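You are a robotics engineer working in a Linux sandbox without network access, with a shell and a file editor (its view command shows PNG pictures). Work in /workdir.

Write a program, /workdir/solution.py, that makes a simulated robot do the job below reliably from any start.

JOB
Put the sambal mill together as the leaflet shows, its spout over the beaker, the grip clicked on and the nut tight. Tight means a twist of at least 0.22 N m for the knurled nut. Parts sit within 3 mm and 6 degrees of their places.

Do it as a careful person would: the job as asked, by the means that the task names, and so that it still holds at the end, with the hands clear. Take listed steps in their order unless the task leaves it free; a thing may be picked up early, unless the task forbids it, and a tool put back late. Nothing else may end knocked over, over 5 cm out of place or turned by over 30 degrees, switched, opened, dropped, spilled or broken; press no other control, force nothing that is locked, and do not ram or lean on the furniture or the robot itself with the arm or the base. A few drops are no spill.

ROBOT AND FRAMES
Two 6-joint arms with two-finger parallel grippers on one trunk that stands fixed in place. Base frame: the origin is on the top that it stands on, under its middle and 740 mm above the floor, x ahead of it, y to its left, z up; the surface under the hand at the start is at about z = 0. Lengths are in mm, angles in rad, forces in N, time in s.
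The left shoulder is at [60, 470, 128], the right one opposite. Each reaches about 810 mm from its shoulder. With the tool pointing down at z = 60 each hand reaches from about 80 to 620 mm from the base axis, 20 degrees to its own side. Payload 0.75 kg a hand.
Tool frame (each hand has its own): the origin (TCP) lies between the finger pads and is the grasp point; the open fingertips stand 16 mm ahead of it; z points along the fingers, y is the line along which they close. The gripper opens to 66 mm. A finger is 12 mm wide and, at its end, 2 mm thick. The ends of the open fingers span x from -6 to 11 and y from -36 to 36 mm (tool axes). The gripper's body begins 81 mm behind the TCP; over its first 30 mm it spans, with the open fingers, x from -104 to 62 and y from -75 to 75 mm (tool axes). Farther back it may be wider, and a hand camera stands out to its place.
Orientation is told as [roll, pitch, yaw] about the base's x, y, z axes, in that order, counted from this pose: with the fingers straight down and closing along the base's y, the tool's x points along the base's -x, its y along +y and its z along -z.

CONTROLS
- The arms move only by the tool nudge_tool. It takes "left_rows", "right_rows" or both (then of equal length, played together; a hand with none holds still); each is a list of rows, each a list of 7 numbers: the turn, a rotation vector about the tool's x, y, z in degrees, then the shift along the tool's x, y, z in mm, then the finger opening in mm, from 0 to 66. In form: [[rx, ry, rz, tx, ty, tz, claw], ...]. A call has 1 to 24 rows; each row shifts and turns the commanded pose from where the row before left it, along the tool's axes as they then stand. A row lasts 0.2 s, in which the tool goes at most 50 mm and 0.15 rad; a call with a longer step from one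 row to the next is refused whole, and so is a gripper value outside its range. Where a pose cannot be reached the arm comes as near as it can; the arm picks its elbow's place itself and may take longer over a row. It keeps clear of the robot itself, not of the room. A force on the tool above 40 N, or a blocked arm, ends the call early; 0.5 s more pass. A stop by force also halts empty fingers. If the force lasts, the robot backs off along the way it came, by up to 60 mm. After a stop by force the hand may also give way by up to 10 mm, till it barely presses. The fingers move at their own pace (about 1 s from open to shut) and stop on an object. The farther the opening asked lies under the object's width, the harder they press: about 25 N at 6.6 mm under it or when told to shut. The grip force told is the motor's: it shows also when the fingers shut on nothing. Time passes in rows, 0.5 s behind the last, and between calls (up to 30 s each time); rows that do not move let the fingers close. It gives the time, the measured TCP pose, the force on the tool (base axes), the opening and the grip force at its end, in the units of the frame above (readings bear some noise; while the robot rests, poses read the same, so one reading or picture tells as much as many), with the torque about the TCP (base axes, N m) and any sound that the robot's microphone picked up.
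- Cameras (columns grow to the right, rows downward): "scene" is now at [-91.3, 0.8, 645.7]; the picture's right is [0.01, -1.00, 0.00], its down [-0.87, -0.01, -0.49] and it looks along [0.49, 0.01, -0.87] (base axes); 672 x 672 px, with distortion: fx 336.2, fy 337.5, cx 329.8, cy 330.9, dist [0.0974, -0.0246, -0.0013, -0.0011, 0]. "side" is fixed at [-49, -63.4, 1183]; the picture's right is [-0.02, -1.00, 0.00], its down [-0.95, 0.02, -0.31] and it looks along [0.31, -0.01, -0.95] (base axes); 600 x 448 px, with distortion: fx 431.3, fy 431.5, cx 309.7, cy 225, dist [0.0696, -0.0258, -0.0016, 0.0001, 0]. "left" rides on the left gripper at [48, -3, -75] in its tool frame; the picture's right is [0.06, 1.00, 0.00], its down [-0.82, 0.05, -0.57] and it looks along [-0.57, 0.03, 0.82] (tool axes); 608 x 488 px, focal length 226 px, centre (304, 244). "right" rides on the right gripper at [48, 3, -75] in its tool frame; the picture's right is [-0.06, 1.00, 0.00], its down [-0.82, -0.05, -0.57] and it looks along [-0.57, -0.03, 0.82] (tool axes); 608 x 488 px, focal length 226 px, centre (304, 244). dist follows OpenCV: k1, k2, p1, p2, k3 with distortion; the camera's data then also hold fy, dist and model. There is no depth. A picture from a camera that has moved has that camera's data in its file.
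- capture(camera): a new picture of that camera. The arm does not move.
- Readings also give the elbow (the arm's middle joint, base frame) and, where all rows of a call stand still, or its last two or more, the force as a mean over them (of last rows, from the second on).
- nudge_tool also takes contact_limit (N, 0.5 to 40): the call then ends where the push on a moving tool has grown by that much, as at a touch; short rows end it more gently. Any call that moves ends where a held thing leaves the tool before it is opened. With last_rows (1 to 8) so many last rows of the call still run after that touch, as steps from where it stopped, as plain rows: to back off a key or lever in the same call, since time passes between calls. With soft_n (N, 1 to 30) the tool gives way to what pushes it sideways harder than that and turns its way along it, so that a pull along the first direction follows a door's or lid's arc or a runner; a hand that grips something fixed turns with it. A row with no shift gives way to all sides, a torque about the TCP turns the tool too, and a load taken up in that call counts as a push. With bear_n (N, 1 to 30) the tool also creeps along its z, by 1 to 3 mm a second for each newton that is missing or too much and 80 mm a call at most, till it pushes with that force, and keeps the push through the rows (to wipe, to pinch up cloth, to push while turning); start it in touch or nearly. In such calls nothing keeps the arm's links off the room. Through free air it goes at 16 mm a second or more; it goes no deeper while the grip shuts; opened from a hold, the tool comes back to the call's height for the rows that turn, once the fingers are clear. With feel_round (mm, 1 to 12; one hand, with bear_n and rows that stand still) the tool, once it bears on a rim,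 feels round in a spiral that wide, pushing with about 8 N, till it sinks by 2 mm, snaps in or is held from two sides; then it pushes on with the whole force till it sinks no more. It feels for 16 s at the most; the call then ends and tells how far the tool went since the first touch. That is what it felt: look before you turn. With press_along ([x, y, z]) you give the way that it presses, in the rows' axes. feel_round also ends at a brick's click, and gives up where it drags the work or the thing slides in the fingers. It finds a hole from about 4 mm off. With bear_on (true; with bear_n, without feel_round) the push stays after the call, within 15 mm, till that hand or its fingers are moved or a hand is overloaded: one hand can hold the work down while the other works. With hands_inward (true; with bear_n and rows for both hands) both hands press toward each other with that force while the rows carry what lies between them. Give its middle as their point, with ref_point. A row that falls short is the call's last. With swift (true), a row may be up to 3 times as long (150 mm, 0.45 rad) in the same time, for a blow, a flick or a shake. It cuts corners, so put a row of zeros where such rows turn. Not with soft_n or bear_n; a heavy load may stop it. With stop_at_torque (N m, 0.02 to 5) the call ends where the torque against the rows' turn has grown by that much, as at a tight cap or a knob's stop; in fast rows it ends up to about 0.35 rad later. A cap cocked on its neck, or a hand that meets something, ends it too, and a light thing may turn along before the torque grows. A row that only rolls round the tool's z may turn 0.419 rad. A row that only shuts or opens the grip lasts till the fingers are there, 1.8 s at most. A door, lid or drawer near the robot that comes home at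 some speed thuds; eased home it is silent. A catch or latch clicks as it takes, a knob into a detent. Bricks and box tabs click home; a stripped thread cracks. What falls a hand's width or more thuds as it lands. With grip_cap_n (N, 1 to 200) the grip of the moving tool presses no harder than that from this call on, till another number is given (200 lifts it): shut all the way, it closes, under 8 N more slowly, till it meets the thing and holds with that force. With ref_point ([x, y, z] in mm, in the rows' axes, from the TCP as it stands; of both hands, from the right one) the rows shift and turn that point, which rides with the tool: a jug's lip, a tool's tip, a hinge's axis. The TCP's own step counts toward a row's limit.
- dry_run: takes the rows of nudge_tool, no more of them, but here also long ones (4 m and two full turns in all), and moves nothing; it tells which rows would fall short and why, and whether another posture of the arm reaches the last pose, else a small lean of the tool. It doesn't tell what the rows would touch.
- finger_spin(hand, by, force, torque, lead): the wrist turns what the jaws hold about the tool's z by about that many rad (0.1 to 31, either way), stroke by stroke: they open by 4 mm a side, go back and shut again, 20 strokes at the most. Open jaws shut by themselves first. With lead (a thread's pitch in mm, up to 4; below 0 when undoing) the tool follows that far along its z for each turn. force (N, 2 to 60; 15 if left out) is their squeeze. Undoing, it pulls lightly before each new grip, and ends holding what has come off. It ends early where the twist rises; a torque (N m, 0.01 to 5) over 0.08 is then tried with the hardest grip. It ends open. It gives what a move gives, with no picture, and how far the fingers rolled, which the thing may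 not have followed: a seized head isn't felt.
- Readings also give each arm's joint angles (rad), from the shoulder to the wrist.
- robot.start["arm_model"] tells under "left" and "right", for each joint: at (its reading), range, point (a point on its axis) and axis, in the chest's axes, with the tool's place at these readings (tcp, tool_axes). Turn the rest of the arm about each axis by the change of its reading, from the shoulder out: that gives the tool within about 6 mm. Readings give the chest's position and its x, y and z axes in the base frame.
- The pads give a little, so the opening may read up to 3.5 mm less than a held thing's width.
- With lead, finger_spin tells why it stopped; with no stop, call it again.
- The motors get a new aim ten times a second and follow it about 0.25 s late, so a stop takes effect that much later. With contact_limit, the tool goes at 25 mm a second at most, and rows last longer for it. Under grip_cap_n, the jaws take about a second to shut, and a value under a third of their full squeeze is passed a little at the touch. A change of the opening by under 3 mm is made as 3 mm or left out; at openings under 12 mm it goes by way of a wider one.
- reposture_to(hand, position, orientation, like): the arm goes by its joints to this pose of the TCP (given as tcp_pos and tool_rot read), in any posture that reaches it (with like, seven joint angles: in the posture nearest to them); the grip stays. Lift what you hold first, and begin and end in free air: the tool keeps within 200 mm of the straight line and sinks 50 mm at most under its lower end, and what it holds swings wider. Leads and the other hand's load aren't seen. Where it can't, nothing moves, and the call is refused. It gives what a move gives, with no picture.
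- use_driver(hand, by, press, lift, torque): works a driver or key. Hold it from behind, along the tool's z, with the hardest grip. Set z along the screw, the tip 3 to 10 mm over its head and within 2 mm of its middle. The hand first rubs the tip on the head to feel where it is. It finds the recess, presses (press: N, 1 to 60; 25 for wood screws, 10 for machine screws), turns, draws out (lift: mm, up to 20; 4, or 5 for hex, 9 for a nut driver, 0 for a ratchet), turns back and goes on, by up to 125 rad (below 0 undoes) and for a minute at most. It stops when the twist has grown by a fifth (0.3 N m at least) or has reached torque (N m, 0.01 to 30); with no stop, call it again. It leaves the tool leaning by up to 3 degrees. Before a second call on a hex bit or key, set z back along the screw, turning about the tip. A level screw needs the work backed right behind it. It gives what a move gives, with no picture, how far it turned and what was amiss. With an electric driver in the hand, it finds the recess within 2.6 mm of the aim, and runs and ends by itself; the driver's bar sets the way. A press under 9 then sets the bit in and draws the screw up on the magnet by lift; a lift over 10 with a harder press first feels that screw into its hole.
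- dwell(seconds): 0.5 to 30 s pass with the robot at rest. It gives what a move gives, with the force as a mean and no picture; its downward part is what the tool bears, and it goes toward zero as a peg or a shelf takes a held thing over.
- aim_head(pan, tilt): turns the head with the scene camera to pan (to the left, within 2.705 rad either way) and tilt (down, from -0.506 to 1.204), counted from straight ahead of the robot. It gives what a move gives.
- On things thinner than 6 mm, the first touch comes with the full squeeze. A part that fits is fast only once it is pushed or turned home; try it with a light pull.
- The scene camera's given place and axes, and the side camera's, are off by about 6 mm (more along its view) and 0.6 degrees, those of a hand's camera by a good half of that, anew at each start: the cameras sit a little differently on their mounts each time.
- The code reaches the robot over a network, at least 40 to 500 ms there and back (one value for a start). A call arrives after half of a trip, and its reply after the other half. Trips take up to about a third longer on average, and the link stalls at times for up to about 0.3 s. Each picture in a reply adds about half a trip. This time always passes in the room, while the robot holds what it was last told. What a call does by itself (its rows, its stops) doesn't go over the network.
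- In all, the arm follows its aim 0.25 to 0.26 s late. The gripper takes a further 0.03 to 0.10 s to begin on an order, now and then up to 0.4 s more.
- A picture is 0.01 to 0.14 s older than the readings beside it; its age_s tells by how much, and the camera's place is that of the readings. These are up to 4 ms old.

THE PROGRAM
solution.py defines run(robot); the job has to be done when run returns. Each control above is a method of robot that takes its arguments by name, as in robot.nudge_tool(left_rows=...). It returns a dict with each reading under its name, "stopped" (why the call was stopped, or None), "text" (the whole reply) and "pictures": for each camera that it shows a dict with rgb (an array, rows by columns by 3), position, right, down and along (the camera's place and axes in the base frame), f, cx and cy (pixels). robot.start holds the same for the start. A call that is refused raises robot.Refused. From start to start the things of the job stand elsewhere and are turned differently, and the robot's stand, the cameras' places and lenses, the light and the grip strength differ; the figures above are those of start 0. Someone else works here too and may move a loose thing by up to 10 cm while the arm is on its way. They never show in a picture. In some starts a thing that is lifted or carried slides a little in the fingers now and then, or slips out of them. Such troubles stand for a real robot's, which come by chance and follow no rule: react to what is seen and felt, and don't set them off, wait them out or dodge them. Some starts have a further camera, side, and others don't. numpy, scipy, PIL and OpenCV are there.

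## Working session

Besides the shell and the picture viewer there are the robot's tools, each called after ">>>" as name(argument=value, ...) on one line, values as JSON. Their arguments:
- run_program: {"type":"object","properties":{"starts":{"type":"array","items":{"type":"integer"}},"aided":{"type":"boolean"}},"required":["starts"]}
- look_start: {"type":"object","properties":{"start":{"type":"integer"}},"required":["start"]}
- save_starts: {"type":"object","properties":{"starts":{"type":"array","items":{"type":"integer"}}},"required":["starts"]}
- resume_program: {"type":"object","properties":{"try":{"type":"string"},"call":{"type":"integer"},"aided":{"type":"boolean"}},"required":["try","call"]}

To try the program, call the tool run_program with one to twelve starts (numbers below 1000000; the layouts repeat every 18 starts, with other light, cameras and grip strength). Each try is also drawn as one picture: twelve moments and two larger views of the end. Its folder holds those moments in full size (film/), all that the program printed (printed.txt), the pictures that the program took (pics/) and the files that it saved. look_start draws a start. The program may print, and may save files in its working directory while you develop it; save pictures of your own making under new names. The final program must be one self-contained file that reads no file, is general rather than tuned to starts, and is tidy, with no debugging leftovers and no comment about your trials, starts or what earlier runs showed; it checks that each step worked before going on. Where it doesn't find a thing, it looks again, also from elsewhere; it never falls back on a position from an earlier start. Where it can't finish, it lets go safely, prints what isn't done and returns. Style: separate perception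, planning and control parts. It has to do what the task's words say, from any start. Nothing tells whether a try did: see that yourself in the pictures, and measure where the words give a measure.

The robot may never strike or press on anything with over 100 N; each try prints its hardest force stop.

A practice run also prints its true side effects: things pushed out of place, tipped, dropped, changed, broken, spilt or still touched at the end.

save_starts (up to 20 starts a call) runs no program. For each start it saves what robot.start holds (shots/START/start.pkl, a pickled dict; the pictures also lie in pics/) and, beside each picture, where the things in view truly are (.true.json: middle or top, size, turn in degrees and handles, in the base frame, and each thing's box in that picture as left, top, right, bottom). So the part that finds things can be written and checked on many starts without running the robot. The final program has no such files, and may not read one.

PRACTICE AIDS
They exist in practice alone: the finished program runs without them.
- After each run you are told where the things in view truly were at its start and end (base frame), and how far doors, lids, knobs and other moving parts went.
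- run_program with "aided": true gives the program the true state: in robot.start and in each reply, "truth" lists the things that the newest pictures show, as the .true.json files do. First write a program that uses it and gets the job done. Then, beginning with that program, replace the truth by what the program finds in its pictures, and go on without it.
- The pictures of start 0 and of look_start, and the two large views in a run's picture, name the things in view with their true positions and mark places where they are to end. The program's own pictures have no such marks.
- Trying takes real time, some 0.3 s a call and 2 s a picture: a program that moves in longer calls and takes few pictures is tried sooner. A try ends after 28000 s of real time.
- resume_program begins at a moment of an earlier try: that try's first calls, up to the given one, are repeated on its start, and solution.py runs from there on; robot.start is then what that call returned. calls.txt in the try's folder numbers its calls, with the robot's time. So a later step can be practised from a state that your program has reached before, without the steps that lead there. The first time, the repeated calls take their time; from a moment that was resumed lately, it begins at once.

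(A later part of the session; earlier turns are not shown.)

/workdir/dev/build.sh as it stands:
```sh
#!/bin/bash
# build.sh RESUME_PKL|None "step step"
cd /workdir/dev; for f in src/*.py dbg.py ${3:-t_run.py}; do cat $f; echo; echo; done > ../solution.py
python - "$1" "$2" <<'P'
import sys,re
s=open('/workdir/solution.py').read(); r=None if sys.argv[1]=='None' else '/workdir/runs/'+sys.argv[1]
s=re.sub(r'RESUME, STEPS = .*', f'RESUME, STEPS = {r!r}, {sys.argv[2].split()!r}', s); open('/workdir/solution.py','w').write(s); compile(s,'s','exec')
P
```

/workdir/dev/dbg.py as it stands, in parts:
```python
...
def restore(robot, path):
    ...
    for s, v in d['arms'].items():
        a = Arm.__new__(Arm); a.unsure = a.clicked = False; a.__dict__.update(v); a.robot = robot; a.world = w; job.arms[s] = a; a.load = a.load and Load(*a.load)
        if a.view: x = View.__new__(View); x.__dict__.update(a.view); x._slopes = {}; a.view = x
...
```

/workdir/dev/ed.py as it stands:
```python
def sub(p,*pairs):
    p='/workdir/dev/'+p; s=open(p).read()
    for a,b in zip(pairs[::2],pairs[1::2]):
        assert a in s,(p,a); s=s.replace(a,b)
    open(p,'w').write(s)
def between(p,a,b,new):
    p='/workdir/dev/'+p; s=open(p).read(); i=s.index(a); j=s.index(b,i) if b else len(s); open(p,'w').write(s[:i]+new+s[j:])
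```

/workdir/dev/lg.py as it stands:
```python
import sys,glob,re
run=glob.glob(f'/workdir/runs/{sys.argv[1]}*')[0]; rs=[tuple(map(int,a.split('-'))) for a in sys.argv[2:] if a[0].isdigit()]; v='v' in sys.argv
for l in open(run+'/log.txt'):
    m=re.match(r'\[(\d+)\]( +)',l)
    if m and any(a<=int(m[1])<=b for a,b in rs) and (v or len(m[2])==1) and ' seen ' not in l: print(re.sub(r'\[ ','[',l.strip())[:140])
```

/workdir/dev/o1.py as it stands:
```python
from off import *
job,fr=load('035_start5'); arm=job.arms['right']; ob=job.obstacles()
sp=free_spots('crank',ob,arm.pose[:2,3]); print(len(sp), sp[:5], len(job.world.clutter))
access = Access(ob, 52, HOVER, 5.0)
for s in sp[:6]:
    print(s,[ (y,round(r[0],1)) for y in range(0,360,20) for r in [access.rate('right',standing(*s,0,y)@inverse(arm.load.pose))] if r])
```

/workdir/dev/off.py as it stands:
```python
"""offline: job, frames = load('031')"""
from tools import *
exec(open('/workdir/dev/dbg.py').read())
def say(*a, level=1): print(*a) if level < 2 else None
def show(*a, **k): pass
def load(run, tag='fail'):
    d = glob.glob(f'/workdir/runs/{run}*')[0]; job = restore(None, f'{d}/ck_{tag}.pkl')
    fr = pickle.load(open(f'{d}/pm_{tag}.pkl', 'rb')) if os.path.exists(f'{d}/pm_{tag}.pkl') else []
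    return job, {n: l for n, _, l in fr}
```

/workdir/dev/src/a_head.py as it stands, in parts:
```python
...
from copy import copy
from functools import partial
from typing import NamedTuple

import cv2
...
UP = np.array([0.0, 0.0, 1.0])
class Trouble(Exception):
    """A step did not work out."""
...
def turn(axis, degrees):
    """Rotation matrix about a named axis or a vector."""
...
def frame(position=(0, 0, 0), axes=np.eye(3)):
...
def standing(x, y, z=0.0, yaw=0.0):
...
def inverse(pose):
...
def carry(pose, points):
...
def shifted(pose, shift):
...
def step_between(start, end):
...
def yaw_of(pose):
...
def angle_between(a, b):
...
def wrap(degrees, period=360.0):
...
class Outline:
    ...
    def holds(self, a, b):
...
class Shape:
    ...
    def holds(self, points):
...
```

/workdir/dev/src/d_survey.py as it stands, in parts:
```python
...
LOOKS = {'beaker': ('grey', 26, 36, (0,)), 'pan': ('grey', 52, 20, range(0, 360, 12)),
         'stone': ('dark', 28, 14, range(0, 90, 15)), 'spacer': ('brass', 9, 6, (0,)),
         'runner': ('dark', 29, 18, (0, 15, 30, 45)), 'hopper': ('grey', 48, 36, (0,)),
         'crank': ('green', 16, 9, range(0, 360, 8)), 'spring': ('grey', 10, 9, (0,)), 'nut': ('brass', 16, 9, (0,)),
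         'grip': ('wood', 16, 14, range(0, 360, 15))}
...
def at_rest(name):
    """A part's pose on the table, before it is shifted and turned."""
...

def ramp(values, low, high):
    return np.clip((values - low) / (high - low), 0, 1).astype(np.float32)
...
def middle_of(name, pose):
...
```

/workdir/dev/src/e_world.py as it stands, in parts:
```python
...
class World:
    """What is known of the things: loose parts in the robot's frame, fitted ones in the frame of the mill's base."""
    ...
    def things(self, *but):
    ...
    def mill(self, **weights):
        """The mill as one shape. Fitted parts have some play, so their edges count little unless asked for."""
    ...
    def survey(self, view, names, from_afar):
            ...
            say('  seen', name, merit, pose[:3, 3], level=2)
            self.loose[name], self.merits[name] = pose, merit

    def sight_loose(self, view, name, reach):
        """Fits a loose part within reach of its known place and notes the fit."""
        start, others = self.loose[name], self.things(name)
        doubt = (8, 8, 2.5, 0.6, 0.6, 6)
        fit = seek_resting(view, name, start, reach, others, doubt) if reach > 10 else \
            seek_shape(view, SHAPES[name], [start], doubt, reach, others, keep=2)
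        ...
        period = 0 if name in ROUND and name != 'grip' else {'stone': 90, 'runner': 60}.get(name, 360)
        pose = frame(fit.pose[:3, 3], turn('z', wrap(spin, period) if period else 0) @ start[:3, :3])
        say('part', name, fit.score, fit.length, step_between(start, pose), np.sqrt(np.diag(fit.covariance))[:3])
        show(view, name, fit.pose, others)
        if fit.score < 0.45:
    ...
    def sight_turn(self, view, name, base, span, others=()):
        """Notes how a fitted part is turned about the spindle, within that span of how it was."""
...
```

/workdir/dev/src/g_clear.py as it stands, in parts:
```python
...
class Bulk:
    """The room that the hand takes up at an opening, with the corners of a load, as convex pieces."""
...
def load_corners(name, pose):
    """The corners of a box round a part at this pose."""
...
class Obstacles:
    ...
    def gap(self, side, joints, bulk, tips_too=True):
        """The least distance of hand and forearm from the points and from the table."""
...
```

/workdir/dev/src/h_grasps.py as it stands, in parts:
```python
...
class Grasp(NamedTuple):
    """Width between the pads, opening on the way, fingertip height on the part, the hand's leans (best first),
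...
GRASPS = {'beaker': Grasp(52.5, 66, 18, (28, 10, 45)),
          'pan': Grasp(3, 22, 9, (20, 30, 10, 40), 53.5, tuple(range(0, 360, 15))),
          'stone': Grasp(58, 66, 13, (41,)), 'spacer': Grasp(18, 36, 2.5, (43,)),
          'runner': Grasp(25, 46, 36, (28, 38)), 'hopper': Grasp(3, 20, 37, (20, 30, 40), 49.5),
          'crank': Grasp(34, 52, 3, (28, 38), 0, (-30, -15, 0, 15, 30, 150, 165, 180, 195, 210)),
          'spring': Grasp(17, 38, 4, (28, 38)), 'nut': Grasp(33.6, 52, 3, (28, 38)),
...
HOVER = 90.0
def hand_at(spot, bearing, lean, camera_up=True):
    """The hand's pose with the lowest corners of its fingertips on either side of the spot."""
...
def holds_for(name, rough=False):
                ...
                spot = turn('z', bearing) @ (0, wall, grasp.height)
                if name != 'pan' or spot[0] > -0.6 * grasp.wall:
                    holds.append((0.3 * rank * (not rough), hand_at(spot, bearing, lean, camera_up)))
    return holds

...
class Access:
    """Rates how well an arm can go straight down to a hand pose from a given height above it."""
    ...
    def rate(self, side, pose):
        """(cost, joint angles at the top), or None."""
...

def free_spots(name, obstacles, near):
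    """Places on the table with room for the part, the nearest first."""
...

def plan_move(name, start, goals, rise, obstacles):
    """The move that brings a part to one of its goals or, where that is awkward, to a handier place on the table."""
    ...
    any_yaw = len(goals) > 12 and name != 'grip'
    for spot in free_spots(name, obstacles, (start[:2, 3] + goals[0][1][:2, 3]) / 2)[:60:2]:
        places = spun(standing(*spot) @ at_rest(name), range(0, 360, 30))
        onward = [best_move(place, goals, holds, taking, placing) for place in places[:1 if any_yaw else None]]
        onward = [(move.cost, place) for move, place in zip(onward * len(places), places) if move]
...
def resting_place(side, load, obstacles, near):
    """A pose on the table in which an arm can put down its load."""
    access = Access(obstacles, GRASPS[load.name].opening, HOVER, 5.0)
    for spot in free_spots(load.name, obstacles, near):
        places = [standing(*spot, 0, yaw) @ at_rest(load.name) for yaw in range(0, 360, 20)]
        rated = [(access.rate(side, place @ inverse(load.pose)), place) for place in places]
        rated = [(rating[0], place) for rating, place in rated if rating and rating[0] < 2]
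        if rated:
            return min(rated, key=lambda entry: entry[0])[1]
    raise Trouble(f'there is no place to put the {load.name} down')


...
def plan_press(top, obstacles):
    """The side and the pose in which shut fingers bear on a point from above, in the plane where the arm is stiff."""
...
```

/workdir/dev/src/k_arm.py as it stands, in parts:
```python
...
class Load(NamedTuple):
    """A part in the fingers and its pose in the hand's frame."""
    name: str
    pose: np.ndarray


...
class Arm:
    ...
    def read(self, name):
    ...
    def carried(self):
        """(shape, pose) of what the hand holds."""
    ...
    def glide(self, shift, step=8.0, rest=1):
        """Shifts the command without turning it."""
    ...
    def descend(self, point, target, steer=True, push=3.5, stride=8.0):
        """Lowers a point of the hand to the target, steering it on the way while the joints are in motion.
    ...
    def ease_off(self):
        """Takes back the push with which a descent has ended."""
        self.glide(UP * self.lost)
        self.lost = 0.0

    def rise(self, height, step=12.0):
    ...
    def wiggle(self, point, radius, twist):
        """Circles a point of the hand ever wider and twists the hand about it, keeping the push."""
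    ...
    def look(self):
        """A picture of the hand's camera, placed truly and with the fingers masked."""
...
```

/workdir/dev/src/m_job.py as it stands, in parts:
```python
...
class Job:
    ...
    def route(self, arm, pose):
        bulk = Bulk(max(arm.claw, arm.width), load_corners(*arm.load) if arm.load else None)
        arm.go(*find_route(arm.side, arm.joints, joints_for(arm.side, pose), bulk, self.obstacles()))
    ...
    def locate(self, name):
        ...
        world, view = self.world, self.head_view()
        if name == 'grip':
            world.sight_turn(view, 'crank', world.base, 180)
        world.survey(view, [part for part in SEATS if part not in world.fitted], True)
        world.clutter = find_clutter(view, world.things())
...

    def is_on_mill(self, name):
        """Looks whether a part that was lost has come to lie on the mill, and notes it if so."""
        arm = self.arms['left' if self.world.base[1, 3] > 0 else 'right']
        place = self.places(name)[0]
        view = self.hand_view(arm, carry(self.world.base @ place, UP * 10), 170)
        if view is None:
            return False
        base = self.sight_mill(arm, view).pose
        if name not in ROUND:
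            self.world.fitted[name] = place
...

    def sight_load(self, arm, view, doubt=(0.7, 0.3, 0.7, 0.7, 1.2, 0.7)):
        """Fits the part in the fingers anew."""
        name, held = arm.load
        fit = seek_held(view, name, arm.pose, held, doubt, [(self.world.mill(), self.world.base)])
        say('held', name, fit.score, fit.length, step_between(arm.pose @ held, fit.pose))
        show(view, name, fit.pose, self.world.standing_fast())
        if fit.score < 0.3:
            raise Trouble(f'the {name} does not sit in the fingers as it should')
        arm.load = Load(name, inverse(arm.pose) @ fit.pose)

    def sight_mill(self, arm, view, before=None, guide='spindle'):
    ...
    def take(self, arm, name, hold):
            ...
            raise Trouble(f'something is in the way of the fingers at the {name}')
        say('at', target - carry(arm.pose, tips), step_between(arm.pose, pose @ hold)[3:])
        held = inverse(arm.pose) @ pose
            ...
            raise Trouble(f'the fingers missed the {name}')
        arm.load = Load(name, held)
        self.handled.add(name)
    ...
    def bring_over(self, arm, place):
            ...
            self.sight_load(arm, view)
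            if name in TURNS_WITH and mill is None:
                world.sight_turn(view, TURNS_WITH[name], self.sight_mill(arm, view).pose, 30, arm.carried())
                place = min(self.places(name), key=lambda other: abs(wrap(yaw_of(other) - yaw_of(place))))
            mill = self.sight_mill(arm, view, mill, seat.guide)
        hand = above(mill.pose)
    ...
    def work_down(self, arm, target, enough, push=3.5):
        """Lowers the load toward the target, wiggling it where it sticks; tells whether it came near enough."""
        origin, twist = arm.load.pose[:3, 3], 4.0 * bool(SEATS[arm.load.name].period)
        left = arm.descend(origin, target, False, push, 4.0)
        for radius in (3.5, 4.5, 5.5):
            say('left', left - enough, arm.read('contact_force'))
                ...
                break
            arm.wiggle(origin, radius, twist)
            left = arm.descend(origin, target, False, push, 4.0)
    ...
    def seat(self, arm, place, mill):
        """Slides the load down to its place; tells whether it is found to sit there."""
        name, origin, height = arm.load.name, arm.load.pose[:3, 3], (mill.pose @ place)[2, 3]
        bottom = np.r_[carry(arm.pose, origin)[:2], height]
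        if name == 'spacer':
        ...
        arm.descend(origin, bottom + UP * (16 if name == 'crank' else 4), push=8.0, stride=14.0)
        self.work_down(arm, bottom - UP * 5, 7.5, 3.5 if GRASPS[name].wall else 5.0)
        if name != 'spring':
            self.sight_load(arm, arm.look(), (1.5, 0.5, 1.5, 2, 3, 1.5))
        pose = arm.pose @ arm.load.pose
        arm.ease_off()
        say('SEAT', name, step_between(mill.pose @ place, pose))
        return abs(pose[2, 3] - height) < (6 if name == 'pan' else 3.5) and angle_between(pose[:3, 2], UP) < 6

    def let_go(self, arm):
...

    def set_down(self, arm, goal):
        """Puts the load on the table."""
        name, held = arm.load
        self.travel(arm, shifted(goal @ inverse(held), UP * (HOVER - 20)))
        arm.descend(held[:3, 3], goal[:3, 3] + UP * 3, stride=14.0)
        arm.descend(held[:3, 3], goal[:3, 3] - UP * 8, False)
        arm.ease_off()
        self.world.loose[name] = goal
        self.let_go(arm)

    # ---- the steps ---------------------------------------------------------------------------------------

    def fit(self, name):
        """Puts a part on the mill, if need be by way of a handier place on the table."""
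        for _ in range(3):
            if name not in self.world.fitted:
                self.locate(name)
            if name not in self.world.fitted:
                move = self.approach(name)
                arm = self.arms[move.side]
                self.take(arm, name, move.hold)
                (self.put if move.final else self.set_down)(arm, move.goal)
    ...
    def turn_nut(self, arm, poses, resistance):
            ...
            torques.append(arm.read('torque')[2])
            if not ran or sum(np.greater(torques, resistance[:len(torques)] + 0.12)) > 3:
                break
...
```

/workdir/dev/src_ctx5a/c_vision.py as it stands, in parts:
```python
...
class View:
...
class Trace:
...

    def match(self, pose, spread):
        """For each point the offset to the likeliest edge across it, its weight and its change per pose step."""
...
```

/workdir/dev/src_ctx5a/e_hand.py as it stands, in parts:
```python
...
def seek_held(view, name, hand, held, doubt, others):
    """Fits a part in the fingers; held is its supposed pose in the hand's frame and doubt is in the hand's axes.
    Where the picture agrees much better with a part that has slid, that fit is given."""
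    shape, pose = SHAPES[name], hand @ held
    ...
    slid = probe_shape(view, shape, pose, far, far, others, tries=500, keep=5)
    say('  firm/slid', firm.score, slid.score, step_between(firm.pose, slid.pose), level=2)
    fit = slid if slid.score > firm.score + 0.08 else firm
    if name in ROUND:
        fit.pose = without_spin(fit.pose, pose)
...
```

View /workdir/v/a.png

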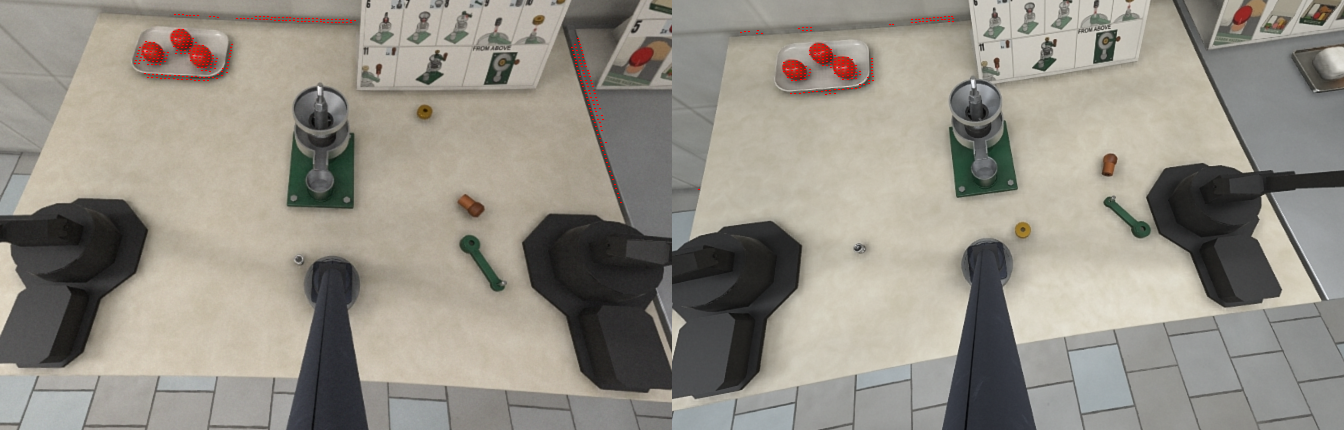

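```bash
cd /workdir/runs; for r in 035_start1 035_start2 035_start5 035_start6; do echo $r $(stat -c %y $r/ck_find.pkl | cut -c12-19) $(stat -c %y $r/log.txt | cut -c12-19) $(ls $r/pics/*.png | wc -l); done; for t in find beaker pan stone spacer runner hopper crank spring nut tighten grip click; do echo -n "$t $(stat -c %y 035_start6/ck_$t.pkl | cut -c12-19) "; done; echo; cd ../dev; python lg.py 035_start6 523-733 | grep stroke | cut -c1-135;  python lg.py 035_start1 656-859 | grep stroke | tail -9 | cut -c1-135; du -sh ../runs; df -h /workdir | tail -1
```

```text
035_start1 11:06:12 11:51:22 178
035_start2 11:06:17 11:18:54 90
035_start5 11:06:20 11:17:08 72
035_start6 11:06:19 11:25:32 94
find 11:06:19 beaker 11:07:22 pan 11:08:52 stone 11:10:11 spacer 11:11:36 runner 11:13:20 hopper 11:14:34 crank 11:16:00 spring 11:17:02 nut 11:17:53 tighten 11:23:37 grip 11:24:51 click 11:25:32 
[538] stroke 207.50 [0.15 0.14 0.12 0.13 0.13 0.15] [-inf -inf -inf -inf -inf -inf]
[549] stroke 206.94 [0.13 0.17 0.12 0.15 0.13 0.14] [-inf -inf -inf -inf -inf -inf]
[559] stroke 206.38 [0.13 0.16 0.17 0.13 0.18 0.16] [-inf -inf -inf -inf -inf -inf]
[569] stroke 205.81 [0.11 0.12 0.13 0.11 0.14 0.14] [-0.02 -0.04 0.01 -0.02 0.01 -0.01]
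[579] stroke 205.25 [0.15 0.14 0.1 0.14 0.15 0.15] [0.02 -0.01 -0.02 0.01 0.01 0. ]
[589] stroke 204.69 [0.12 0.13 0.11 0.1 0.14 0.15] [-0.01 -0.01 -0.01 -0.03 0. 0. ]
[599] stroke 204.12 [0.14 0.14 0.14 0.13 0.18 0.18] [0.01 0. 0.02 0. 0.04 0.03]
[609] stroke 203.56 [0.13 0.14 0.1 0.09 0.12 0.11] [0. 0. -0.02 -0.04 -0.02 -0.04]
[619] stroke 203.00 [0.16 0.09 0.14 0.12 0.13 0.14] [0.03 -0.05 0.02 -0.01 -0.01 -0.01]
[629] stroke 202.44 [0.2 0.13 0.09 0.08 0.11 0.15] [0.07 -0.01 -0.03 -0.05 -0.03 0. ]
[639] stroke 201.88 [0.15 0.11 0.11 0.14 0.15 0.16] [0.01 -0.03 -0.01 0.02 0.01 0.01]
[649] stroke 201.31 [0.13 0.15 0.12 0.12 0.15 0.12] [-0.01 0.01 0. -0.01 0.01 -0.03]
[659] stroke 200.75 [0.14 0.13 0.14 0.14 0.07 0.12] [0.01 -0.01 0.02 0.02 -0.07 -0.03]
[669] stroke 200.19 [0.15 0.12 0.1 0.14 0.13 0.13] [0.01 -0.02 -0.02 0.01 -0.01 -0.02]
[679] stroke 199.62 [0.14 0.13 0.12 0.13 0.14 0.16] [0. -0.01 0. 0. 0.01 0.01]
[689] stroke 199.06 [0.15 0.14 0.14 0.13 0.14 0.16] [0.01 0.01 0.02 0. 0. 0.01]
[698] stroke 198.50 [0.15 0.3 0.29 0.39 0.35] [0.01 0.16 0.17 0.26 0.21]
[706] stroke 198.50 [0.36 0.31 0.32 0.38] [0.22 0.17 0.2 0.25]
[714] stroke 198.50 [0.28 0.34 0.31 0.42] [0.14 0.21 0.19 0.29]
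[722] stroke 198.50 [0.39 0.36 0.33 0.39] [0.25 0.22 0.21 0.26]
[732] stroke 198.50 [0.39 0.55 0.24 0.15 0.34 0.33] [0.25 0.42 0.12 0.02 0.2 0.18]
[781] stroke 200.94 [0.13 0.16 0.16 0.14 0.15 0.15 0.14] [-0.01 0.03 0.04 0.02 0.02 0. -0.02]
[792] stroke 200.28 [0.12 0.09 0.11 0.14 0.11 0.15 0.14] [-0.01 -0.04 -0.01 0.02 -0.02 0. -0.02]
[803] stroke 199.62 [0.11 0.07 0.13 0.14 0.18 0.13 0.16] [-0.02 -0.06 0.01 0.01 0.05 -0.02 0.01]
[814] stroke 198.97 [0.16 0.12 0.12 0.14 0.2 0.34 0.41] [0.03 -0.01 0. 0. 0.07 0.19 0.25]
[822] stroke 198.50 [0.44 0.51 0.55 0.39] [0.31 0.38 0.43 0.25]
[831] stroke 198.50 [0.39 0.43 0.36 0.16 0.02] [0.26 0.3 0.24 0.02 -0.11]
[840] stroke 198.50 [0.43 0.31 0.23 0.26 0.06] [0.3 0.18 0.11 0.12 -0.07]
[849] stroke 198.50 [0.37 0.28 0.23 -0.11 0.05] [0.24 0.15 0.11 -0.25 -0.08]
[858] stroke 198.50 [0.44 0.36 0.52 0.02 -0.1 ] [0.31 0.23 0.4 -0.12 -0.23]
861M	../runs
/dev/vda        252G  2.4G   79G   3% /
```

```bash
cd /workdir/dev; python - <<'E'
from ed import *
between('src/e_world.py','    def sight_turn','    def sight_fitted','''    def sight_turn(self, view, name, base, span, others=()):
        """Notes how a fitted part is turned about the spindle, within that span of how it was."""
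        others = [(SHAPES[other], base @ pose) for other, pose in self.fitted.items() if other != name] + list(others)
        shape, place, doubt = SHAPES[name], self.fitted[name], (0.7, 0.7, 1.2, 0.7, 0.7, 3)
        centred = fit_shape(view, shape, base @ place, doubt, others, (1.5, 1.2, 0.9)).pose
        starts = spun(centred, np.arange(-span, span, 2.5))
        starts.sort(key=lambda start: -Trace(view, shape, start, others).score(start, 1.0))
        fit = max((fit_shape(view, shape, start, doubt, others, (1.5, 1.2, 0.9, 0.9)) for start in starts[:4]),
                  key=lambda entry: entry.evidence)
        yaw = yaw_of(inverse(base) @ fit.pose)
        say('turn', name, fit.score, fit.length, wrap(yaw - yaw_of(place)))
        show(view, name, fit.pose, others)
        if fit.score > 0.5 and fit.length > 150:
            self.fitted[name] = standing(*place[:3, 3], yaw)

''')
E
cat > o3.py <<'E'
from off import *
import __main__
out=[]
for f in sorted(glob.glob('/workdir/runs/03[5-9]*/fits/*_mill.pkl')+glob.glob('/workdir/runs/022*/fits/*_mill.pkl')):
    d=pickle.load(open(f,'rb'))
    if 'runner' not in d['fitted'] or 'crank' in d['fitted']: continue
    t={x['name']:x for x in d['truth'] or []}
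    if 'runner stone' not in t or any(k in t and t[k]['centre'][2]>150 for k in ('crank arm','mill hopper')): continue
    v=loadv(d['pic']); v.pose=d['cam']; v.blocked=np.unpackbits(d['blocked']).reshape(v.blocked.shape)>0
    w=World(); w.fitted=dict(d['fitted']); res=[]
    for off in (0,25):
        w.fitted['runner']=d['fitted']['runner']@standing(0,0,0,off); t0=time.time()
        say=lambda *a,**k: res.append(a[2:4]); w.sight_turn(v,'runner',d['pose'],30)
        res.append(round(float(wrap(yaw_of(d['pose']@w.fitted['runner'])-t['runner stone']['yaw']-30,60)),1))
    print(f.split('/')[3],os.path.basename(f)[:4],'hopper' in d['fitted'],np.round(res[0],2),res[1],res[3],round(time.time()-t0,1), np.linalg.norm(v.eye-carry(d['pose'],UP*176)).round())
E
python o3.py
```

```text
Traceback (most recent call last):
  File "/workdir/dev/o3.py", line 13, in <module>
    say=lambda *a,**k: res.append(a[2:4]); w.sight_turn(v,'runner',d['pose'],30)
                                           ~~~~~~~~~~~~^^^^^^^^^^^^^^^^^^^^^^^^^
  File "/workdir/dev/src/e_world.py", line 101, in sight_turn
    say('turn', name, fit.score, fit.length, wrap(yaw - yaw_of(place)))
    ^^^
NameError: name 'say' is not defined
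```

```bash
cd /workdir/dev; sed -i "s/^from tools import \*/exec(open('\/workdir\/dev\/tools.py').read())/" off.py; sed -i "s/^from off import \*/exec(open('\/workdir\/dev\/off.py').read())/" o1.py o2.py o3.py; python o3.py
```

```text
022_start0 0423 False [  0.67 508.98] 1.0 2.3 0.2 218.0
022_start0 0483 True [  0.44 153.29] 1.5 26.5 0.1 224.0
035_start1 0385 False [  0.76 611.81] 5.0 2.7 0.2 185.0
035_start1 0439 True [  0.66 297.27] -0.0 0.2 0.2 189.0
035_start2 0418 False [  0.74 609.77] -0.3 -2.1 0.2 191.0
035_start2 0476 True [  0.59 303.84] 1.3 1.9 0.2 195.0
035_start5 0302 False [  0.65 550.31] -1.6 -2.1 0.2 196.0
035_start5 0357 True [  0.62 311.63] 4.7 2.3 0.2 193.0
035_start6 0363 True [  0.58 296.21] 0.1 0.1 0.2 194.0
```

```bash
cd /workdir/dev; python - <<'E'
from ed import *
sub('src/e_world.py','''        start, others = self.loose[name], self.things(name)
        doubt = (8, 8, 2.5, 0.6, 0.6, 6)
''','''        start, others = self.loose[name], self.things(name)
        doubt = (8, 8, 1.2, 0.6, 0.6, 6)
''','''        pose = frame(fit.pose[:3, 3], turn('z', wrap(spin, period) if period else 0) @ start[:3, :3])
''','''        pose = frame(fit.pose[:3, 3], turn('z', wrap(spin, period) if period else 0) @ start[:3, :3])
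        pose = settled(name, pose, view.eye)
''','''            self.loose[name], self.merits[name] = pose, merit
''','''            self.loose[name], self.merits[name] = settled(name, pose, view.eye), merit
''')
sub('src/d_survey.py','''def ramp(''','''def settled(name, pose, eye):
    """The pose moved along the line of sight till the part is within a millimetre of the table, if it is near it."""
    height = carry(pose, SHAPES[name].cloud)[:, 2].min()
    sight = middle_of(name, pose) - eye
    return shifted(pose, sight / sight[2] * (np.clip(height, -1, 1) - height)) if height < 7 else pose


def ramp(''')
sub('src/e_hand.py','''    say('  firm/slid', firm.score, slid.score, step_between(firm.pose, slid.pose), level=2)
    fit = slid if slid.score > firm.score + 0.08 else firm
''','''    moved = Trace(view, shape, firm.pose, others).distance(firm.pose, slid.pose)
    say('  firm/slid', firm.score, slid.score, moved, step_between(firm.pose, slid.pose), level=2)
    fit = slid if slid.score > firm.score + 0.08 and moved > 1.0 else firm
''',"Where the picture agrees much better with a part that has slid, that fit is given.","Where the picture agrees much better with a part that has visibly slid, that fit is given.")
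sub('src/c_vision.py','''    def match(self, pose, spread):''','''    def distance(self, pose, other):
        """By how many pixels, on average, the edges move from one pose to the other."""
        _, pixels, normals, _ = self.place(pose)
        return np.abs(((self.place(other)[1] - pixels) * normals).sum(1)) @ self.lengths / (self.lengths.sum() + 1e-6)

    def match(self, pose, spread):''')
between('src/h_grasps.py','def free_spots','def plan_move','''def free_places(name, obstacles, near, spacing, yaws):
    """For spots on the table, the nearest first, the poses in which the part can rest there with room round it."""
    low = cKDTree(obstacles.points[obstacles.points[:, 2] < 120, :2])
    spots = np.array([(x, y) for x in range(60, 481, spacing) for y in range(-325, 326, spacing)], float)
    spots = spots[low.query(spots)[0] > LOOKS[name][1] + 22]
    for spot in spots[np.argsort(np.linalg.norm(spots - near, axis=1))]:
        places = [standing(*spot, 0, yaw) @ at_rest(name) for yaw in yaws]
        places = [place for place in places if low.query(carry(place, SHAPES[name].cloud[::3])[:, :2])[0].min() > 20]
        if places:
            yield places


''')
sub('src/h_grasps.py','''    for spot in free_spots(name, obstacles, (start[:2, 3] + goals[0][1][:2, 3]) / 2)[:60:2]:
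        places = spun(standing(*spot) @ at_rest(name), range(0, 360, 30))
''','''    for places in islice(free_places(name, obstacles, (start[:2, 3] + goals[0][1][:2, 3]) / 2, 50, range(0, 360, 30)), 36):
''','''    for spot in free_spots(load.name, obstacles, near):
        places = [standing(*spot, 0, yaw) @ at_rest(load.name) for yaw in range(0, 360, 20)]
        rated = [(access.rate(side, place @ inverse(load.pose)), place) for place in places]
        rated = [(rating[0], place) for rating, place in rated if rating and rating[0] < 2]
        if rated:
            return min(rated, key=lambda entry: entry[0])[1]
    raise Trouble(f'there is no place to put the {load.name} down')
''','''    choices = []
    for places in free_places(load.name, obstacles, near, 25, range(0, 360, 20)):
        rated = [(access.rate(side, place @ inverse(load.pose)), place) for place in places]
        choices += [(rating[0], place) for rating, place in rated if rating]
        if any(cost < 1.5 for cost, _ in choices):
            break
    if not choices:
        raise Trouble(f'there is no place to put the {load.name} down')
    return min(choices, key=lambda choice: choice[0])[1]
''','''                if name != 'pan' or spot[0] > -0.6 * grasp.wall:
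                    holds.append((0.3 * rank * (not rough), hand_at(spot, bearing, lean, camera_up)))
''','''                hidden_arm = abs(wrap(bearing, 180)) / 30 * (name == 'crank')
                if name != 'pan' or spot[0] > -0.6 * grasp.wall:
                    holds.append(((0.3 * rank + hidden_arm) * (not rough), hand_at(spot, bearing, lean, camera_up)))
''',"Grasp(3, 22, 9, (20, 30, 10, 40), 53.5, tuple(range(0, 360, 15)))","Grasp(3, 22, 9, (20, 30, 10, 40), 53.5)")
sub('src/a_head.py',"from functools import partial\n","from functools import partial\nfrom itertools import islice\n")
sub('src/k_arm.py','''        self.glide(UP * self.lost)
        self.lost = 0.0
''','''        if self.lost > 1:
            self.glide(UP * self.lost)
        self.lost = 0.0
''')
sub('src/m_job.py','''        if name == 'grip':
            world.sight_turn(view, 'crank', world.base, 180)
''','','''    def is_on_mill(self, name):
        """Looks whether a part that was lost has come to lie on the mill, and notes it if so."""
        arm = self.arms['left' if self.world.base[1, 3] > 0 else 'right']
        place = self.places(name)[0]
        view = self.hand_view(arm, carry(self.world.base @ place, UP * 10), 170)
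        if view is None:
            return False
        base = self.sight_mill(arm, view).pose
''','''    def mill_view(self, spot):
        """A picture from above of a point given in the base's frame, and the base's pose as that picture has it."""
        spot = carry(self.world.base, spot)
        for arm in sorted(self.arms.values(), key=lambda arm: np.linalg.norm(SHOULDERS[arm.side] - spot)):
            view = self.hand_view(arm, spot, 170)
            if view:
                return view, self.sight_mill(arm, view).pose
        raise Trouble('neither hand can look at the mill')

    def is_on_mill(self, name):
        """Looks whether a part that was lost has come to lie on the mill, and notes it if so."""
        place = self.places(name)[0]
        view, base = self.mill_view(carry(place, UP * 10))
''','''            if name not in self.world.fitted:
                self.locate(name)
''','''            if name not in self.world.fitted:
                if name in TURNS_WITH:
                    view, base = self.mill_view(UP * SEATS['spring'].height)
                    self.world.sight_turn(view, TURNS_WITH[name], base, 30 if name == 'crank' else 180)
                self.locate(name)
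''','''            if name in TURNS_WITH and mill is None:
                world.sight_turn(view, TURNS_WITH[name], self.sight_mill(arm, view).pose, 30, arm.carried())
                place = min(self.places(name), key=lambda other: abs(wrap(yaw_of(other) - yaw_of(place))))
''','''            if name == 'grip' and mill is None:
                world.sight_turn(view, 'crank', self.sight_mill(arm, view).pose, 10, arm.carried())
                place = frame(self.places(name)[0][:3, 3], place[:3, :3])
''','''        say('at', target''','''        arm.ease_off()
        say('at', target''','''        origin, twist = arm.load.pose[:3, 3], 4.0 * bool(SEATS[arm.load.name].period)
''','''        origin, keyed = arm.load.pose[:3, 3], bool(SEATS[arm.load.name].period)
''',"for radius in (3.5, 4.5, 5.5):","for radius, twist in ((3.5, 5.0), (4.5, 8.0), (5.5, 13.0)):","arm.wiggle(origin, radius, twist)","arm.wiggle(origin, radius, twist * keyed)",
'''        name, origin, height = arm.load.name, arm.load.pose[:3, 3], (mill.pose @ place)[2, 3]
''','''        name, origin, height = arm.load.name, arm.load.pose[:3, 3], (mill.pose[2, 3] / 2 + place[2, 3])
        leeway = np.clip((SEATS[name].tight - SEATS[name].height) / 2, 3.5, 7.0)
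''','''        self.work_down(arm, bottom - UP * 5, 7.5, 3.5 if GRASPS[name].wall else 5.0)
        if name != 'spring':
            self.sight_load(arm, arm.look(), (1.5, 0.5, 1.5, 2, 3, 1.5))
''','''        self.work_down(arm, bottom - UP * 5, 5 + 0.7 * leeway, 3.5 if GRASPS[name].wall else 5.0)
        if name != 'spring':
            self.sight_load(arm, arm.look(), (1.5, 0.5, 1.5, 2, 3, 1.5), False)
''',"""        say('SEAT', name, step_between(mill.pose @ place, pose))
        return abs(pose[2, 3] - height) < (6 if name == 'pan' else 3.5) and angle_between(pose[:3, 2], UP) < 6
""","""        say('SEAT', name, pose[2, 3] - height, step_between(mill.pose @ place, pose))
        return pose[2, 3] - height < leeway and (angle_between(pose[:3, 2], UP) < 6 or name not in ('beaker', 'hopper'))
""",'''doubt=(0.7, 0.3, 0.7, 0.7, 1.2, 0.7)):
        """Fits the part in the fingers anew."""''','''doubt=(0.7, 0.3, 0.7, 0.7, 1.2, 0.7), needed=True):
        """Fits the part in the fingers anew."""''','''        if fit.score < 0.3:
            raise Trouble(f'the {name} does not sit in the fingers as it should')
        arm.load = Load(name, inverse(arm.pose) @ fit.pose)
''','''        if fit.score > (0.3 if needed else 0.5):
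            arm.load = Load(name, inverse(arm.pose) @ fit.pose)
        elif needed:
            raise Trouble(f'the {name} does not sit in the fingers as it should')
''',"""            if not ran or sum(np.greater(torques, resistance[:len(torques)] + 0.12)) > 3:""","""            if not ran or np.any(np.greater(torques, resistance[:len(torques)] + 0.12)[:-3]):""")
sub('src/m_job.py',"(mill.pose[2, 3] / 2 + place[2, 3])","mill.pose[2, 3] / 2 + place[2, 3]")
E
python o1.py 2>&1 | tail -1; cat > o1.py <<'E'
exec(open('/workdir/dev/off.py').read())
for r in ('035_start5','035_start2'):
    job,fr=load(r); arm=job.arms['right']; t=time.time(); p=resting_place('right',arm.load,job.obstacles(),arm.pose[:2,3]); print(p[:3,3],yaw_of(p),time.time()-t)
E
python o1.py; cat pl1.py
```

```text
NameError: name 'free_spots' is not defined
from tools import *
from multiprocessing import Pool
SE={'beaker':(RING_X,8.8,15,40),'pan':(0,69,360,0),'stone':(0,73,90,0),'spacer':(0,93,15,0),'runner':(0,95.5,15,0),'hopper':(0,112,15,0),'crank':(0,163,60,0),'spring':(0,180,15,0),'nut':(0,214,15,0),'grip':(0,0,15,50)}
def one(s):
    L=pickle.load(open(f'/workdir/dev/lay{s}.pkl','rb')); B=standing(*L['base'][:2,3],0,yaw_of(L['base'])); L['base']=B; out=''; t0=time.time()
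    L={k:v for k,v in L.items() if v is not None}
    for n,(x,z,per,rise) in SE.items():
        seat=B@frame((x,0,z)) if n!='grip' else L['crank']@frame((85,0,10.2))
        goals=[(0,g) for g in spun(seat,range(0,360,per))]
        if n not in L: L[n]=seat; out+=f' {n[:3]}:?'; continue
        ob=Obstacles(ROBOT_BODY+[(SHAPES[k],p) for k,p in L.items() if k!=n])
        try:
            for k in range(2):
                m,final=plan_move(n,L[n],goals,rise or 230-z,ob); L[n]=m.goal
                out+=f' {n[:3]}:{m.side[0]}{m.cost:.1f}/{angle_between(m.hold[:3,2],-UP):.0f}'+('' if final else '>')
                if final: break
        except Trouble as e: out+=f' {n[:3]}:FAIL'; L[n]=seat
    print(s,'%.0fs'%(time.time()-t0),out,flush=True)
if __name__=='__main__': Pool(2).map(one,range(int(sys.argv[1]),int(sys.argv[2])),1)Traceback (most recent call last):
  File "/workdir/dev/o1.py", line 3, in <module>
    job,fr=load(r); arm=job.arms['right']; t=time.time(); p=resting_place('right',arm.load,job.obstacles(),arm.pose[:2,3]); print(p[:3,3],yaw_of(p),time.time()-t)
                                                            ~~~~~~~~~~~~~^^^^^^^^^^^^^^^^^^^^^^^^^^^^^^^^^^^^^^^^^^^^^^^^^
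  File "/workdir/dev/src/h_grasps.py", line 156, in resting_place
    raise Trouble(f'there is no place to put the {load.name} down')
Trouble: there is no place to put the crank down
```

```bash
cd /workdir/dev; cat > o1.py <<'E'
exec(open('/workdir/dev/off.py').read())
job,fr=load('035_start5'); arm=job.arms['right']; ob=job.obstacles(); H=inverse(arm.load.pose)
print(H[:3], angle_between(H[:3,2],-UP), list(job.world.loose))
pl=list(free_places('crank',ob,arm.pose[:2,3],25,range(0,360,20))); print(len(pl))
for ps in pl[::25]:
    print(ps[0][:2,3], [(round(yaw_of(p)),round(joint_room(j)),round(ob.gap('right',j,Bulk(52),False))) for p in ps for j in [joints_for('right',p@H)] if joint_room(j)>0][:7])
E
python o1.py
```

```text
[[-0.51  0.55 -0.66  4.18]
 [ 0.41  0.83  0.37 -3.15]
 [ 0.76 -0.08 -0.65  9.87]] 49.50842835368016 ['grip', 'nut', 'spring']
309
[285. -75.] [(0, 26, -2), (180, 26, -8), (-160, 33, -2), (-140, 37, -2), (-120, 22, -2), (-100, 11, -2), (-80, 11, -2)]
[435.  25.] [(-120, 13, -8)]
[410. 150.] [(-100, 11, -38), (-80, 11, -23), (-60, 5, -2)]
[410. 175.] [(-100, 5, -42), (-80, 5, -37)]
[110. 100.] [(-100, 24, -31), (-80, 5, -8)]
[110. -75.] [(0, 41, -2), (80, 12, -9), (100, 6, -7), (180, 26, -39), (-160, 33, -12), (-140, 39, -11), (-120, 39, -2)]
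[160. 225.] [(-100, 7, -2), (-80, 10, -2), (-60, 9, -5), (-40, 8, -2)]
[  85. -100.] [(0, 45, -2), (20, 39, -2), (60, 26, -6), (80, 18, -11), (180, 29, -32), (-160, 35, -12), (-140, 41, -6)]
[410. 275.] []
[185. 300.] []
[135. 300.] []
[ 260. -300.] [(0, 43, -2), (20, 36, -2), (40, 31, -2), (60, 28, -2), (80, 28, -2), (100, 31, -2), (120, 36, -9)]
[ 410. -325.] [(80, 14, -11), (100, 23, -10), (120, 29, -2), (140, 35, -2), (160, 42, -2), (180, 39, -2), (-160, 27, -2)]
```

```bash
cd /workdir/dev; python - <<'E'
from ed import *
sub('src/k_arm.py','''    """A part in the fingers and its pose in the hand's frame."""
    name: str
    pose: np.ndarray
''','''    """A part in the fingers, its pose in the hand's frame and the hold with which it was taken."""
    name: str
    pose: np.ndarray
    hold: np.ndarray
''')
sub('src/h_grasps.py',"access.rate(side, place @ inverse(load.pose))","access.rate(side, place @ load.hold)")
sub('src/m_job.py',"load_corners(*arm.load) if","load_corners(*arm.load[:2]) if","""        name, held = arm.load
        fit = seek_held""","""        name, held, _ = arm.load
        fit = seek_held""","arm.load = Load(name, inverse(arm.pose) @ fit.pose)","arm.load = arm.load._replace(pose=inverse(arm.pose) @ fit.pose)","Load(name, held)","Load(name, held, hold)")
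between('src/m_job.py','    def set_down','    # ---- the steps','''    def set_down(self, arm, goal):
        """Puts the load on the table: level where the hand can turn so, else with the hand as it took it."""
        name, held, hold = arm.load
        if Access(self.obstacles(), arm.width, HOVER, 3.0).rate(arm.side, goal @ inverse(held)):
            hold = inverse(held)
        self.travel(arm, shifted(goal @ hold, UP * (HOVER - 20)))
        arm.descend(inverse(hold)[:3, 3], goal[:3, 3] + UP * 4, stride=14.0)
        arm.descend(inverse(hold)[:3, 3], goal[:3, 3] - UP * 8, False)
        arm.ease_off()
        self.world.loose[name] = goal
        self.let_go(arm)

''')
sub('dbg.py',"Load(*a.load)","Load(*(a.load + (inverse(a.load[1]),))[:3])")
E
cat > pl1.py <<'E'
exec(open('/workdir/dev/off.py').read())
from multiprocessing import Pool
def say(*a,**k): pass
def one(s):
    L=pickle.load(open(f'/workdir/dev/lay{s}.pkl','rb')); out=''; t0=time.time(); job=Job.__new__(Job); w=job.world=World()
    w.calibration=Calibration(standing(*L['base'][:2,3],0,yaw_of(L['base']))); w.fitted={'base':np.eye(4),'spindle':np.eye(4)}
    if L.get('leaflet') is not None: w.furniture.append((SHAPES['leaflet'],L['leaflet']))
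    w.loose={k:v for k,v in L.items() if v is not None and k in SEATS}
    for n,seat in SEATS.items():
        fall=SPACER_FALL*(n=='spacer'); goals=[(0.0,shifted(w.base@p,UP*fall)) for p in job.places(n)]
        try:
            if n not in w.loose: raise Trouble('?')
            for k in range(2):
                m=plan_move(n,w.loose[n],goals,seat.entry+APPROACH+6-seat.height-fall,job.obstacles(n)); w.loose[n]=m.goal
                out+=f' {n[:3]}:{m.side[0]}{m.cost:.0f}'+('' if m.final else '>')
                if m.final: break
            w.fitted[n]=inverse(w.base)@shifted(m.goal,-UP*fall)
        except Trouble as e: out+=f' {n[:3]}:'+('?' if str(e)=='?' else 'FAIL'); w.fitted[n]=job.places(n)[0]
        w.loose.pop(n,None)
    try: side,p=plan_press(carry(w.base@w.fitted['grip'],UP*48),job.obstacles()); out+=f' press:{side[0]}{angle_between(p[:3,2],-UP):.0f}'
    except Trouble: out+=' press:FAIL'
    print(s,'%.0fs'%(time.time()-t0),out,flush=True)
if __name__=='__main__': Pool(2).map(one,list(map(int,sys.argv[1:])) or range(18),1)
E
timeout 550 python pl1.py
```

```text
1 2s  bea:l0 pan:l3 sto:l2 spa:l1 run:r1 hop:r1 cra:r1 spr:r2 nut:l5 gri:r3 press:l28
0 9s  bea:l0 pan:l3 sto:l2 spa:l1 run:l1 hop:r2 cra:r1 spr:l1 nut:r1 gri:r6> gri:r1 press:r21
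2 11s  bea:l0 pan:l2 sto:r4> sto:r2 spa:l1 run:r1 hop:r1 cra:r4 spr:l1 nut:r1 gri:r1 press:l21
4 5s  bea:FAIL pan:l2 sto:l2 spa:l1 run:r2 hop:r1 cra:r2 spr:l1 nut:r1 gri:r1 press:r7
5 2s  bea:l0 pan:l2 sto:l2 spa:l1 run:r1 hop:r2 cra:r3 spr:l2 nut:r1 gri:r2 press:r14
6 2s  bea:l0 pan:l3 sto:l2 spa:l1 run:r1 hop:r2 cra:r1 spr:l1 nut:r1 gri:r2 press:l7
3 21s  bea:l0 pan:l3> pan:l2 sto:l1 spa:l1 run:FAIL hop:l5 cra:r2> cra:l1 spr:l1 nut:l2 gri:l2 press:l7
8 10s  bea:l0 pan:l3 sto:r3 spa:l1 run:r1 hop:r1 cra:r1 spr:l2 nut:r1 gri:r5> gri:r1 press:r21
9 18s  bea:l1 pan:l2 sto:r3 spa:l1 run:r1 hop:l1 cra:r1 spr:l1 nut:r1 gri:r4> gri:r1 press:l7
10 5s  bea:l0 pan:l3 sto:l1 spa:l1 run:r1> run:l1 hop:l2 cra:l2 spr:l2 nut:r2> nut:l1 gri:r2> gri:l1 press:l7
11 2s  bea:l0 pan:l3 sto:l2 spa:l1 run:r1 hop:l3 cra:r2 spr:l2 nut:r1 gri:r2 press:r21
7 47s  bea:l0 pan:l3 sto:l2 spa:l1 run:r1 hop:r1 cra:r3 spr:l1 nut:r1 gri:FAIL press:r7
12 5s  bea:l1 pan:l3 sto:l2 spa:l1 run:r1 hop:r2 cra:r2 spr:l1 nut:r1 gri:r1> gri:r0 press:r7
13 3s  bea:l0 pan:l2 sto:l2 spa:l1 run:r1 hop:r1 cra:r1 spr:l2 nut:r1 gri:r1 press:r7
14 3s  bea:l1 pan:l3 sto:l2 spa:l5 run:l0 hop:r2 cra:r2 spr:l1 nut:r1 gri:r4 press:l0
15 3s  bea:l0 pan:l2 sto:l2 spa:l1 run:l0 hop:l2 cra:l2 spr:l2 nut:l1 gri:r4 press:l21
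16 3s  bea:l0 pan:l3 sto:l2 spa:l1 run:r1 hop:r2 cra:r1 spr:l1 nut:r1 gri:r1 press:r7
17 2s  bea:l0 pan:l4 sto:l2 spa:l1 run:r1 hop:l2 cra:r4 spr:r2 nut:r1 gri:r1 press:r28
```

```bash
cd /workdir/dev; python - <<'E'
exec(open('off.py').read())
ims=[]
for s in (3,4,7):
    p=glob.glob(f'/workdir/shots/{s}/pics/*scene.png')[0]; ims.append(Image.open(p).convert('RGB').crop((110,130,560,480)))
    L=pickle.load(open(f'lay{s}.pkl','rb')); print(s,{k:(v[:2,3].round().tolist(),round(yaw_of(v))) for k,v in L.items() if v is not None and k in('base','runner','grip','beaker','leaflet')})
tile(ims,'/workdir/v/a.png',3)
E
```

```text
3 {'beaker': ([301.0, 360.0], 48), 'runner': ([479.0, 80.0], -8), 'grip': ([169.0, 62.0], 76), 'base': ([402.0, 83.0], 0), 'leaflet': ([589.0, -167.0], 0)}
4 {'beaker': ([75.0, 138.0], -2), 'runner': ([247.0, -7.0], 119), 'grip': ([-95.0, -182.0], 77), 'base': ([134.0, 40.0], 1), 'leaflet': ([309.0, -135.0], 0)}
7 {'beaker': ([151.0, 129.0], -70), 'runner': ([91.0, -145.0], -87), 'grip': ([243.0, -138.0], -96), 'base': ([292.0, -24.0], 0), 'leaflet': ([463.0, -296.0], 1)}
```

View /workdir/v/a.png

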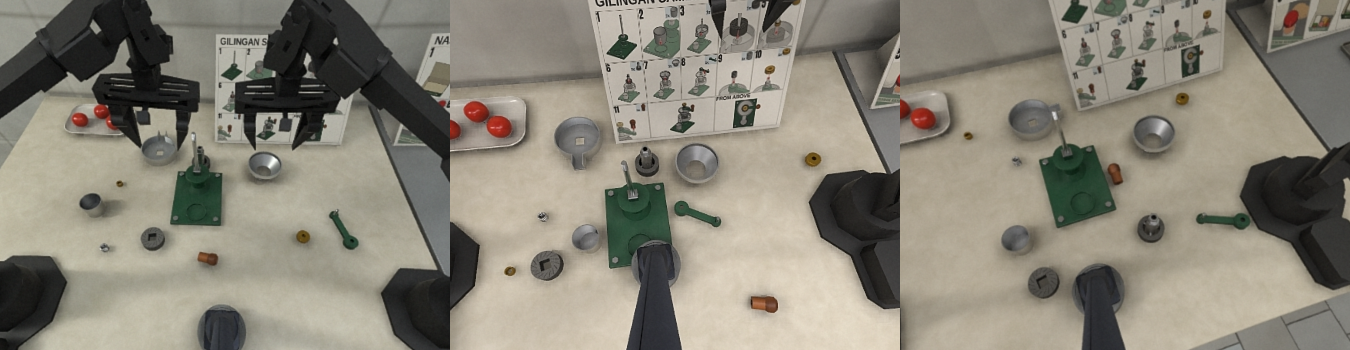

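```bash
cd /workdir/dev; python - <<'E'
exec(open('off.py').read())
for s in (3,4):
    T={}
    for f in glob.glob(f'/workdir/shots/{s}/pics/*.true.json'):
        d=json.load(open(f)); d=d if isinstance(d,list) else d.get('things',d)
        for t in d: T[t['name']]=t.get('centre')
    print(s,{k:v for k,v in T.items() if any(w in k for w in('runner','beaker','base','grip'))})
print(os.listdir('/workdir/shots/4/pics'))
ims=[Image.open(glob.glob('/workdir/shots/4/pics/*scene.png')[0]).convert('RGB').crop((230,290,390,450)).resize((440,440),Image.BICUBIC)]
for c in ('left','right'): ims.append(Image.open(glob.glob(f'/workdir/shots/4/pics/*{c}.png')[0]).convert('RGB').resize((440,353)))
tile(ims,'/workdir/v/a.png',3)
E
```

```text
3 {'steel beaker': [301.0, 360.0, 23.0], 'runner stone': [479.0, 80.0, 40.0], 'wooden crank grip': [163.0, 39.0, 14.0]}
4 {'steel beaker': [75.0, 138.0, 23.0], 'runner stone': [247.0, -7.0, 40.0], 'wooden crank grip': [-100.0, -205.0, 14.0]}
['000_scene.png', '000_left.json', '000_left.png', '000_side.true.json', '000_scene.json', '000_scene.true.json', '000_right.true.json', '000_right.png', '000_left.true.json', '000_side.json', '000_right.json', '000_side.png']
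```

View /workdir/v/a.png

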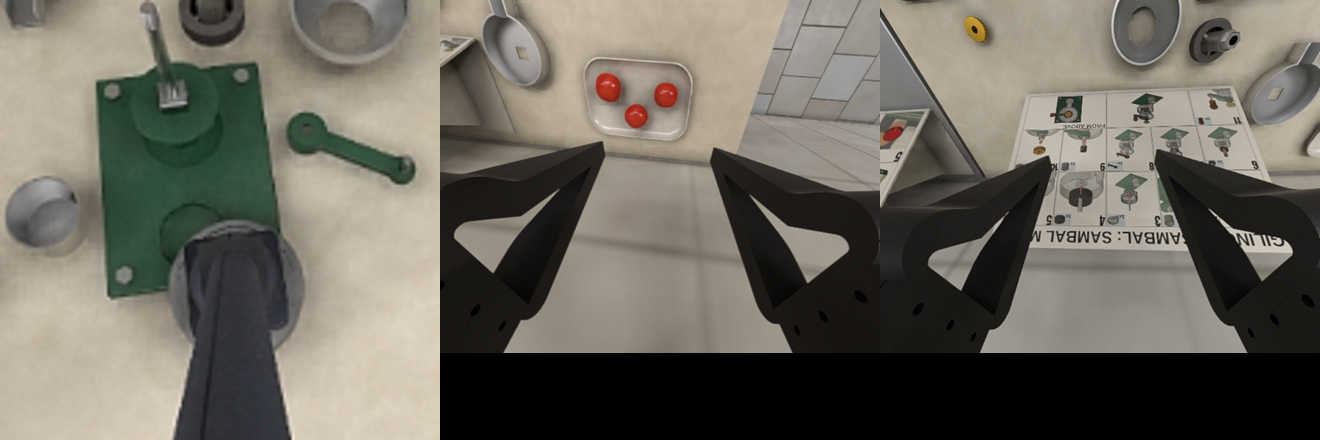

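```bash
cd /workdir/dev; python - <<'E'
exec(open('off.py').read())
for s in range(18):
    L=pickle.load(open(f'lay{s}.pkl','rb')); x,y=L['base'][:2,3]
    n=(round((x-41)/50)*50+41, round((y-30)/50)*50+30); print(s,(round(x),round(y)),n,end='; '); L['base']=standing(*n); pickle.dump(L,open(f'lay{s}.pkl','wb'))
E
./build.sh None "find find"
```

```text
0 (339, 28) (341, 30); 1 (283, -18) (291, -20); 2 (289, -18) (291, -20); 3 (402, 83) (391, 80); 4 (134, 40) (141, 30); 5 (293, 32) (291, 30); 6 (344, 25) (341, 30); 7 (292, -24) (291, -20); 8 (384, -16) (391, -20); 9 (181, 20) (191, 30); 10 (394, 87) (391, 80); 11 (393, -15) (391, -20); 12 (234, 26) (241, 30); 13 (340, -25) (341, -20); 14 (281, 81) (291, 80); 15 (295, 82) (291, 80); 16 (234, 35) (241, 30); 17 (391, -40) (391, -20); 
```

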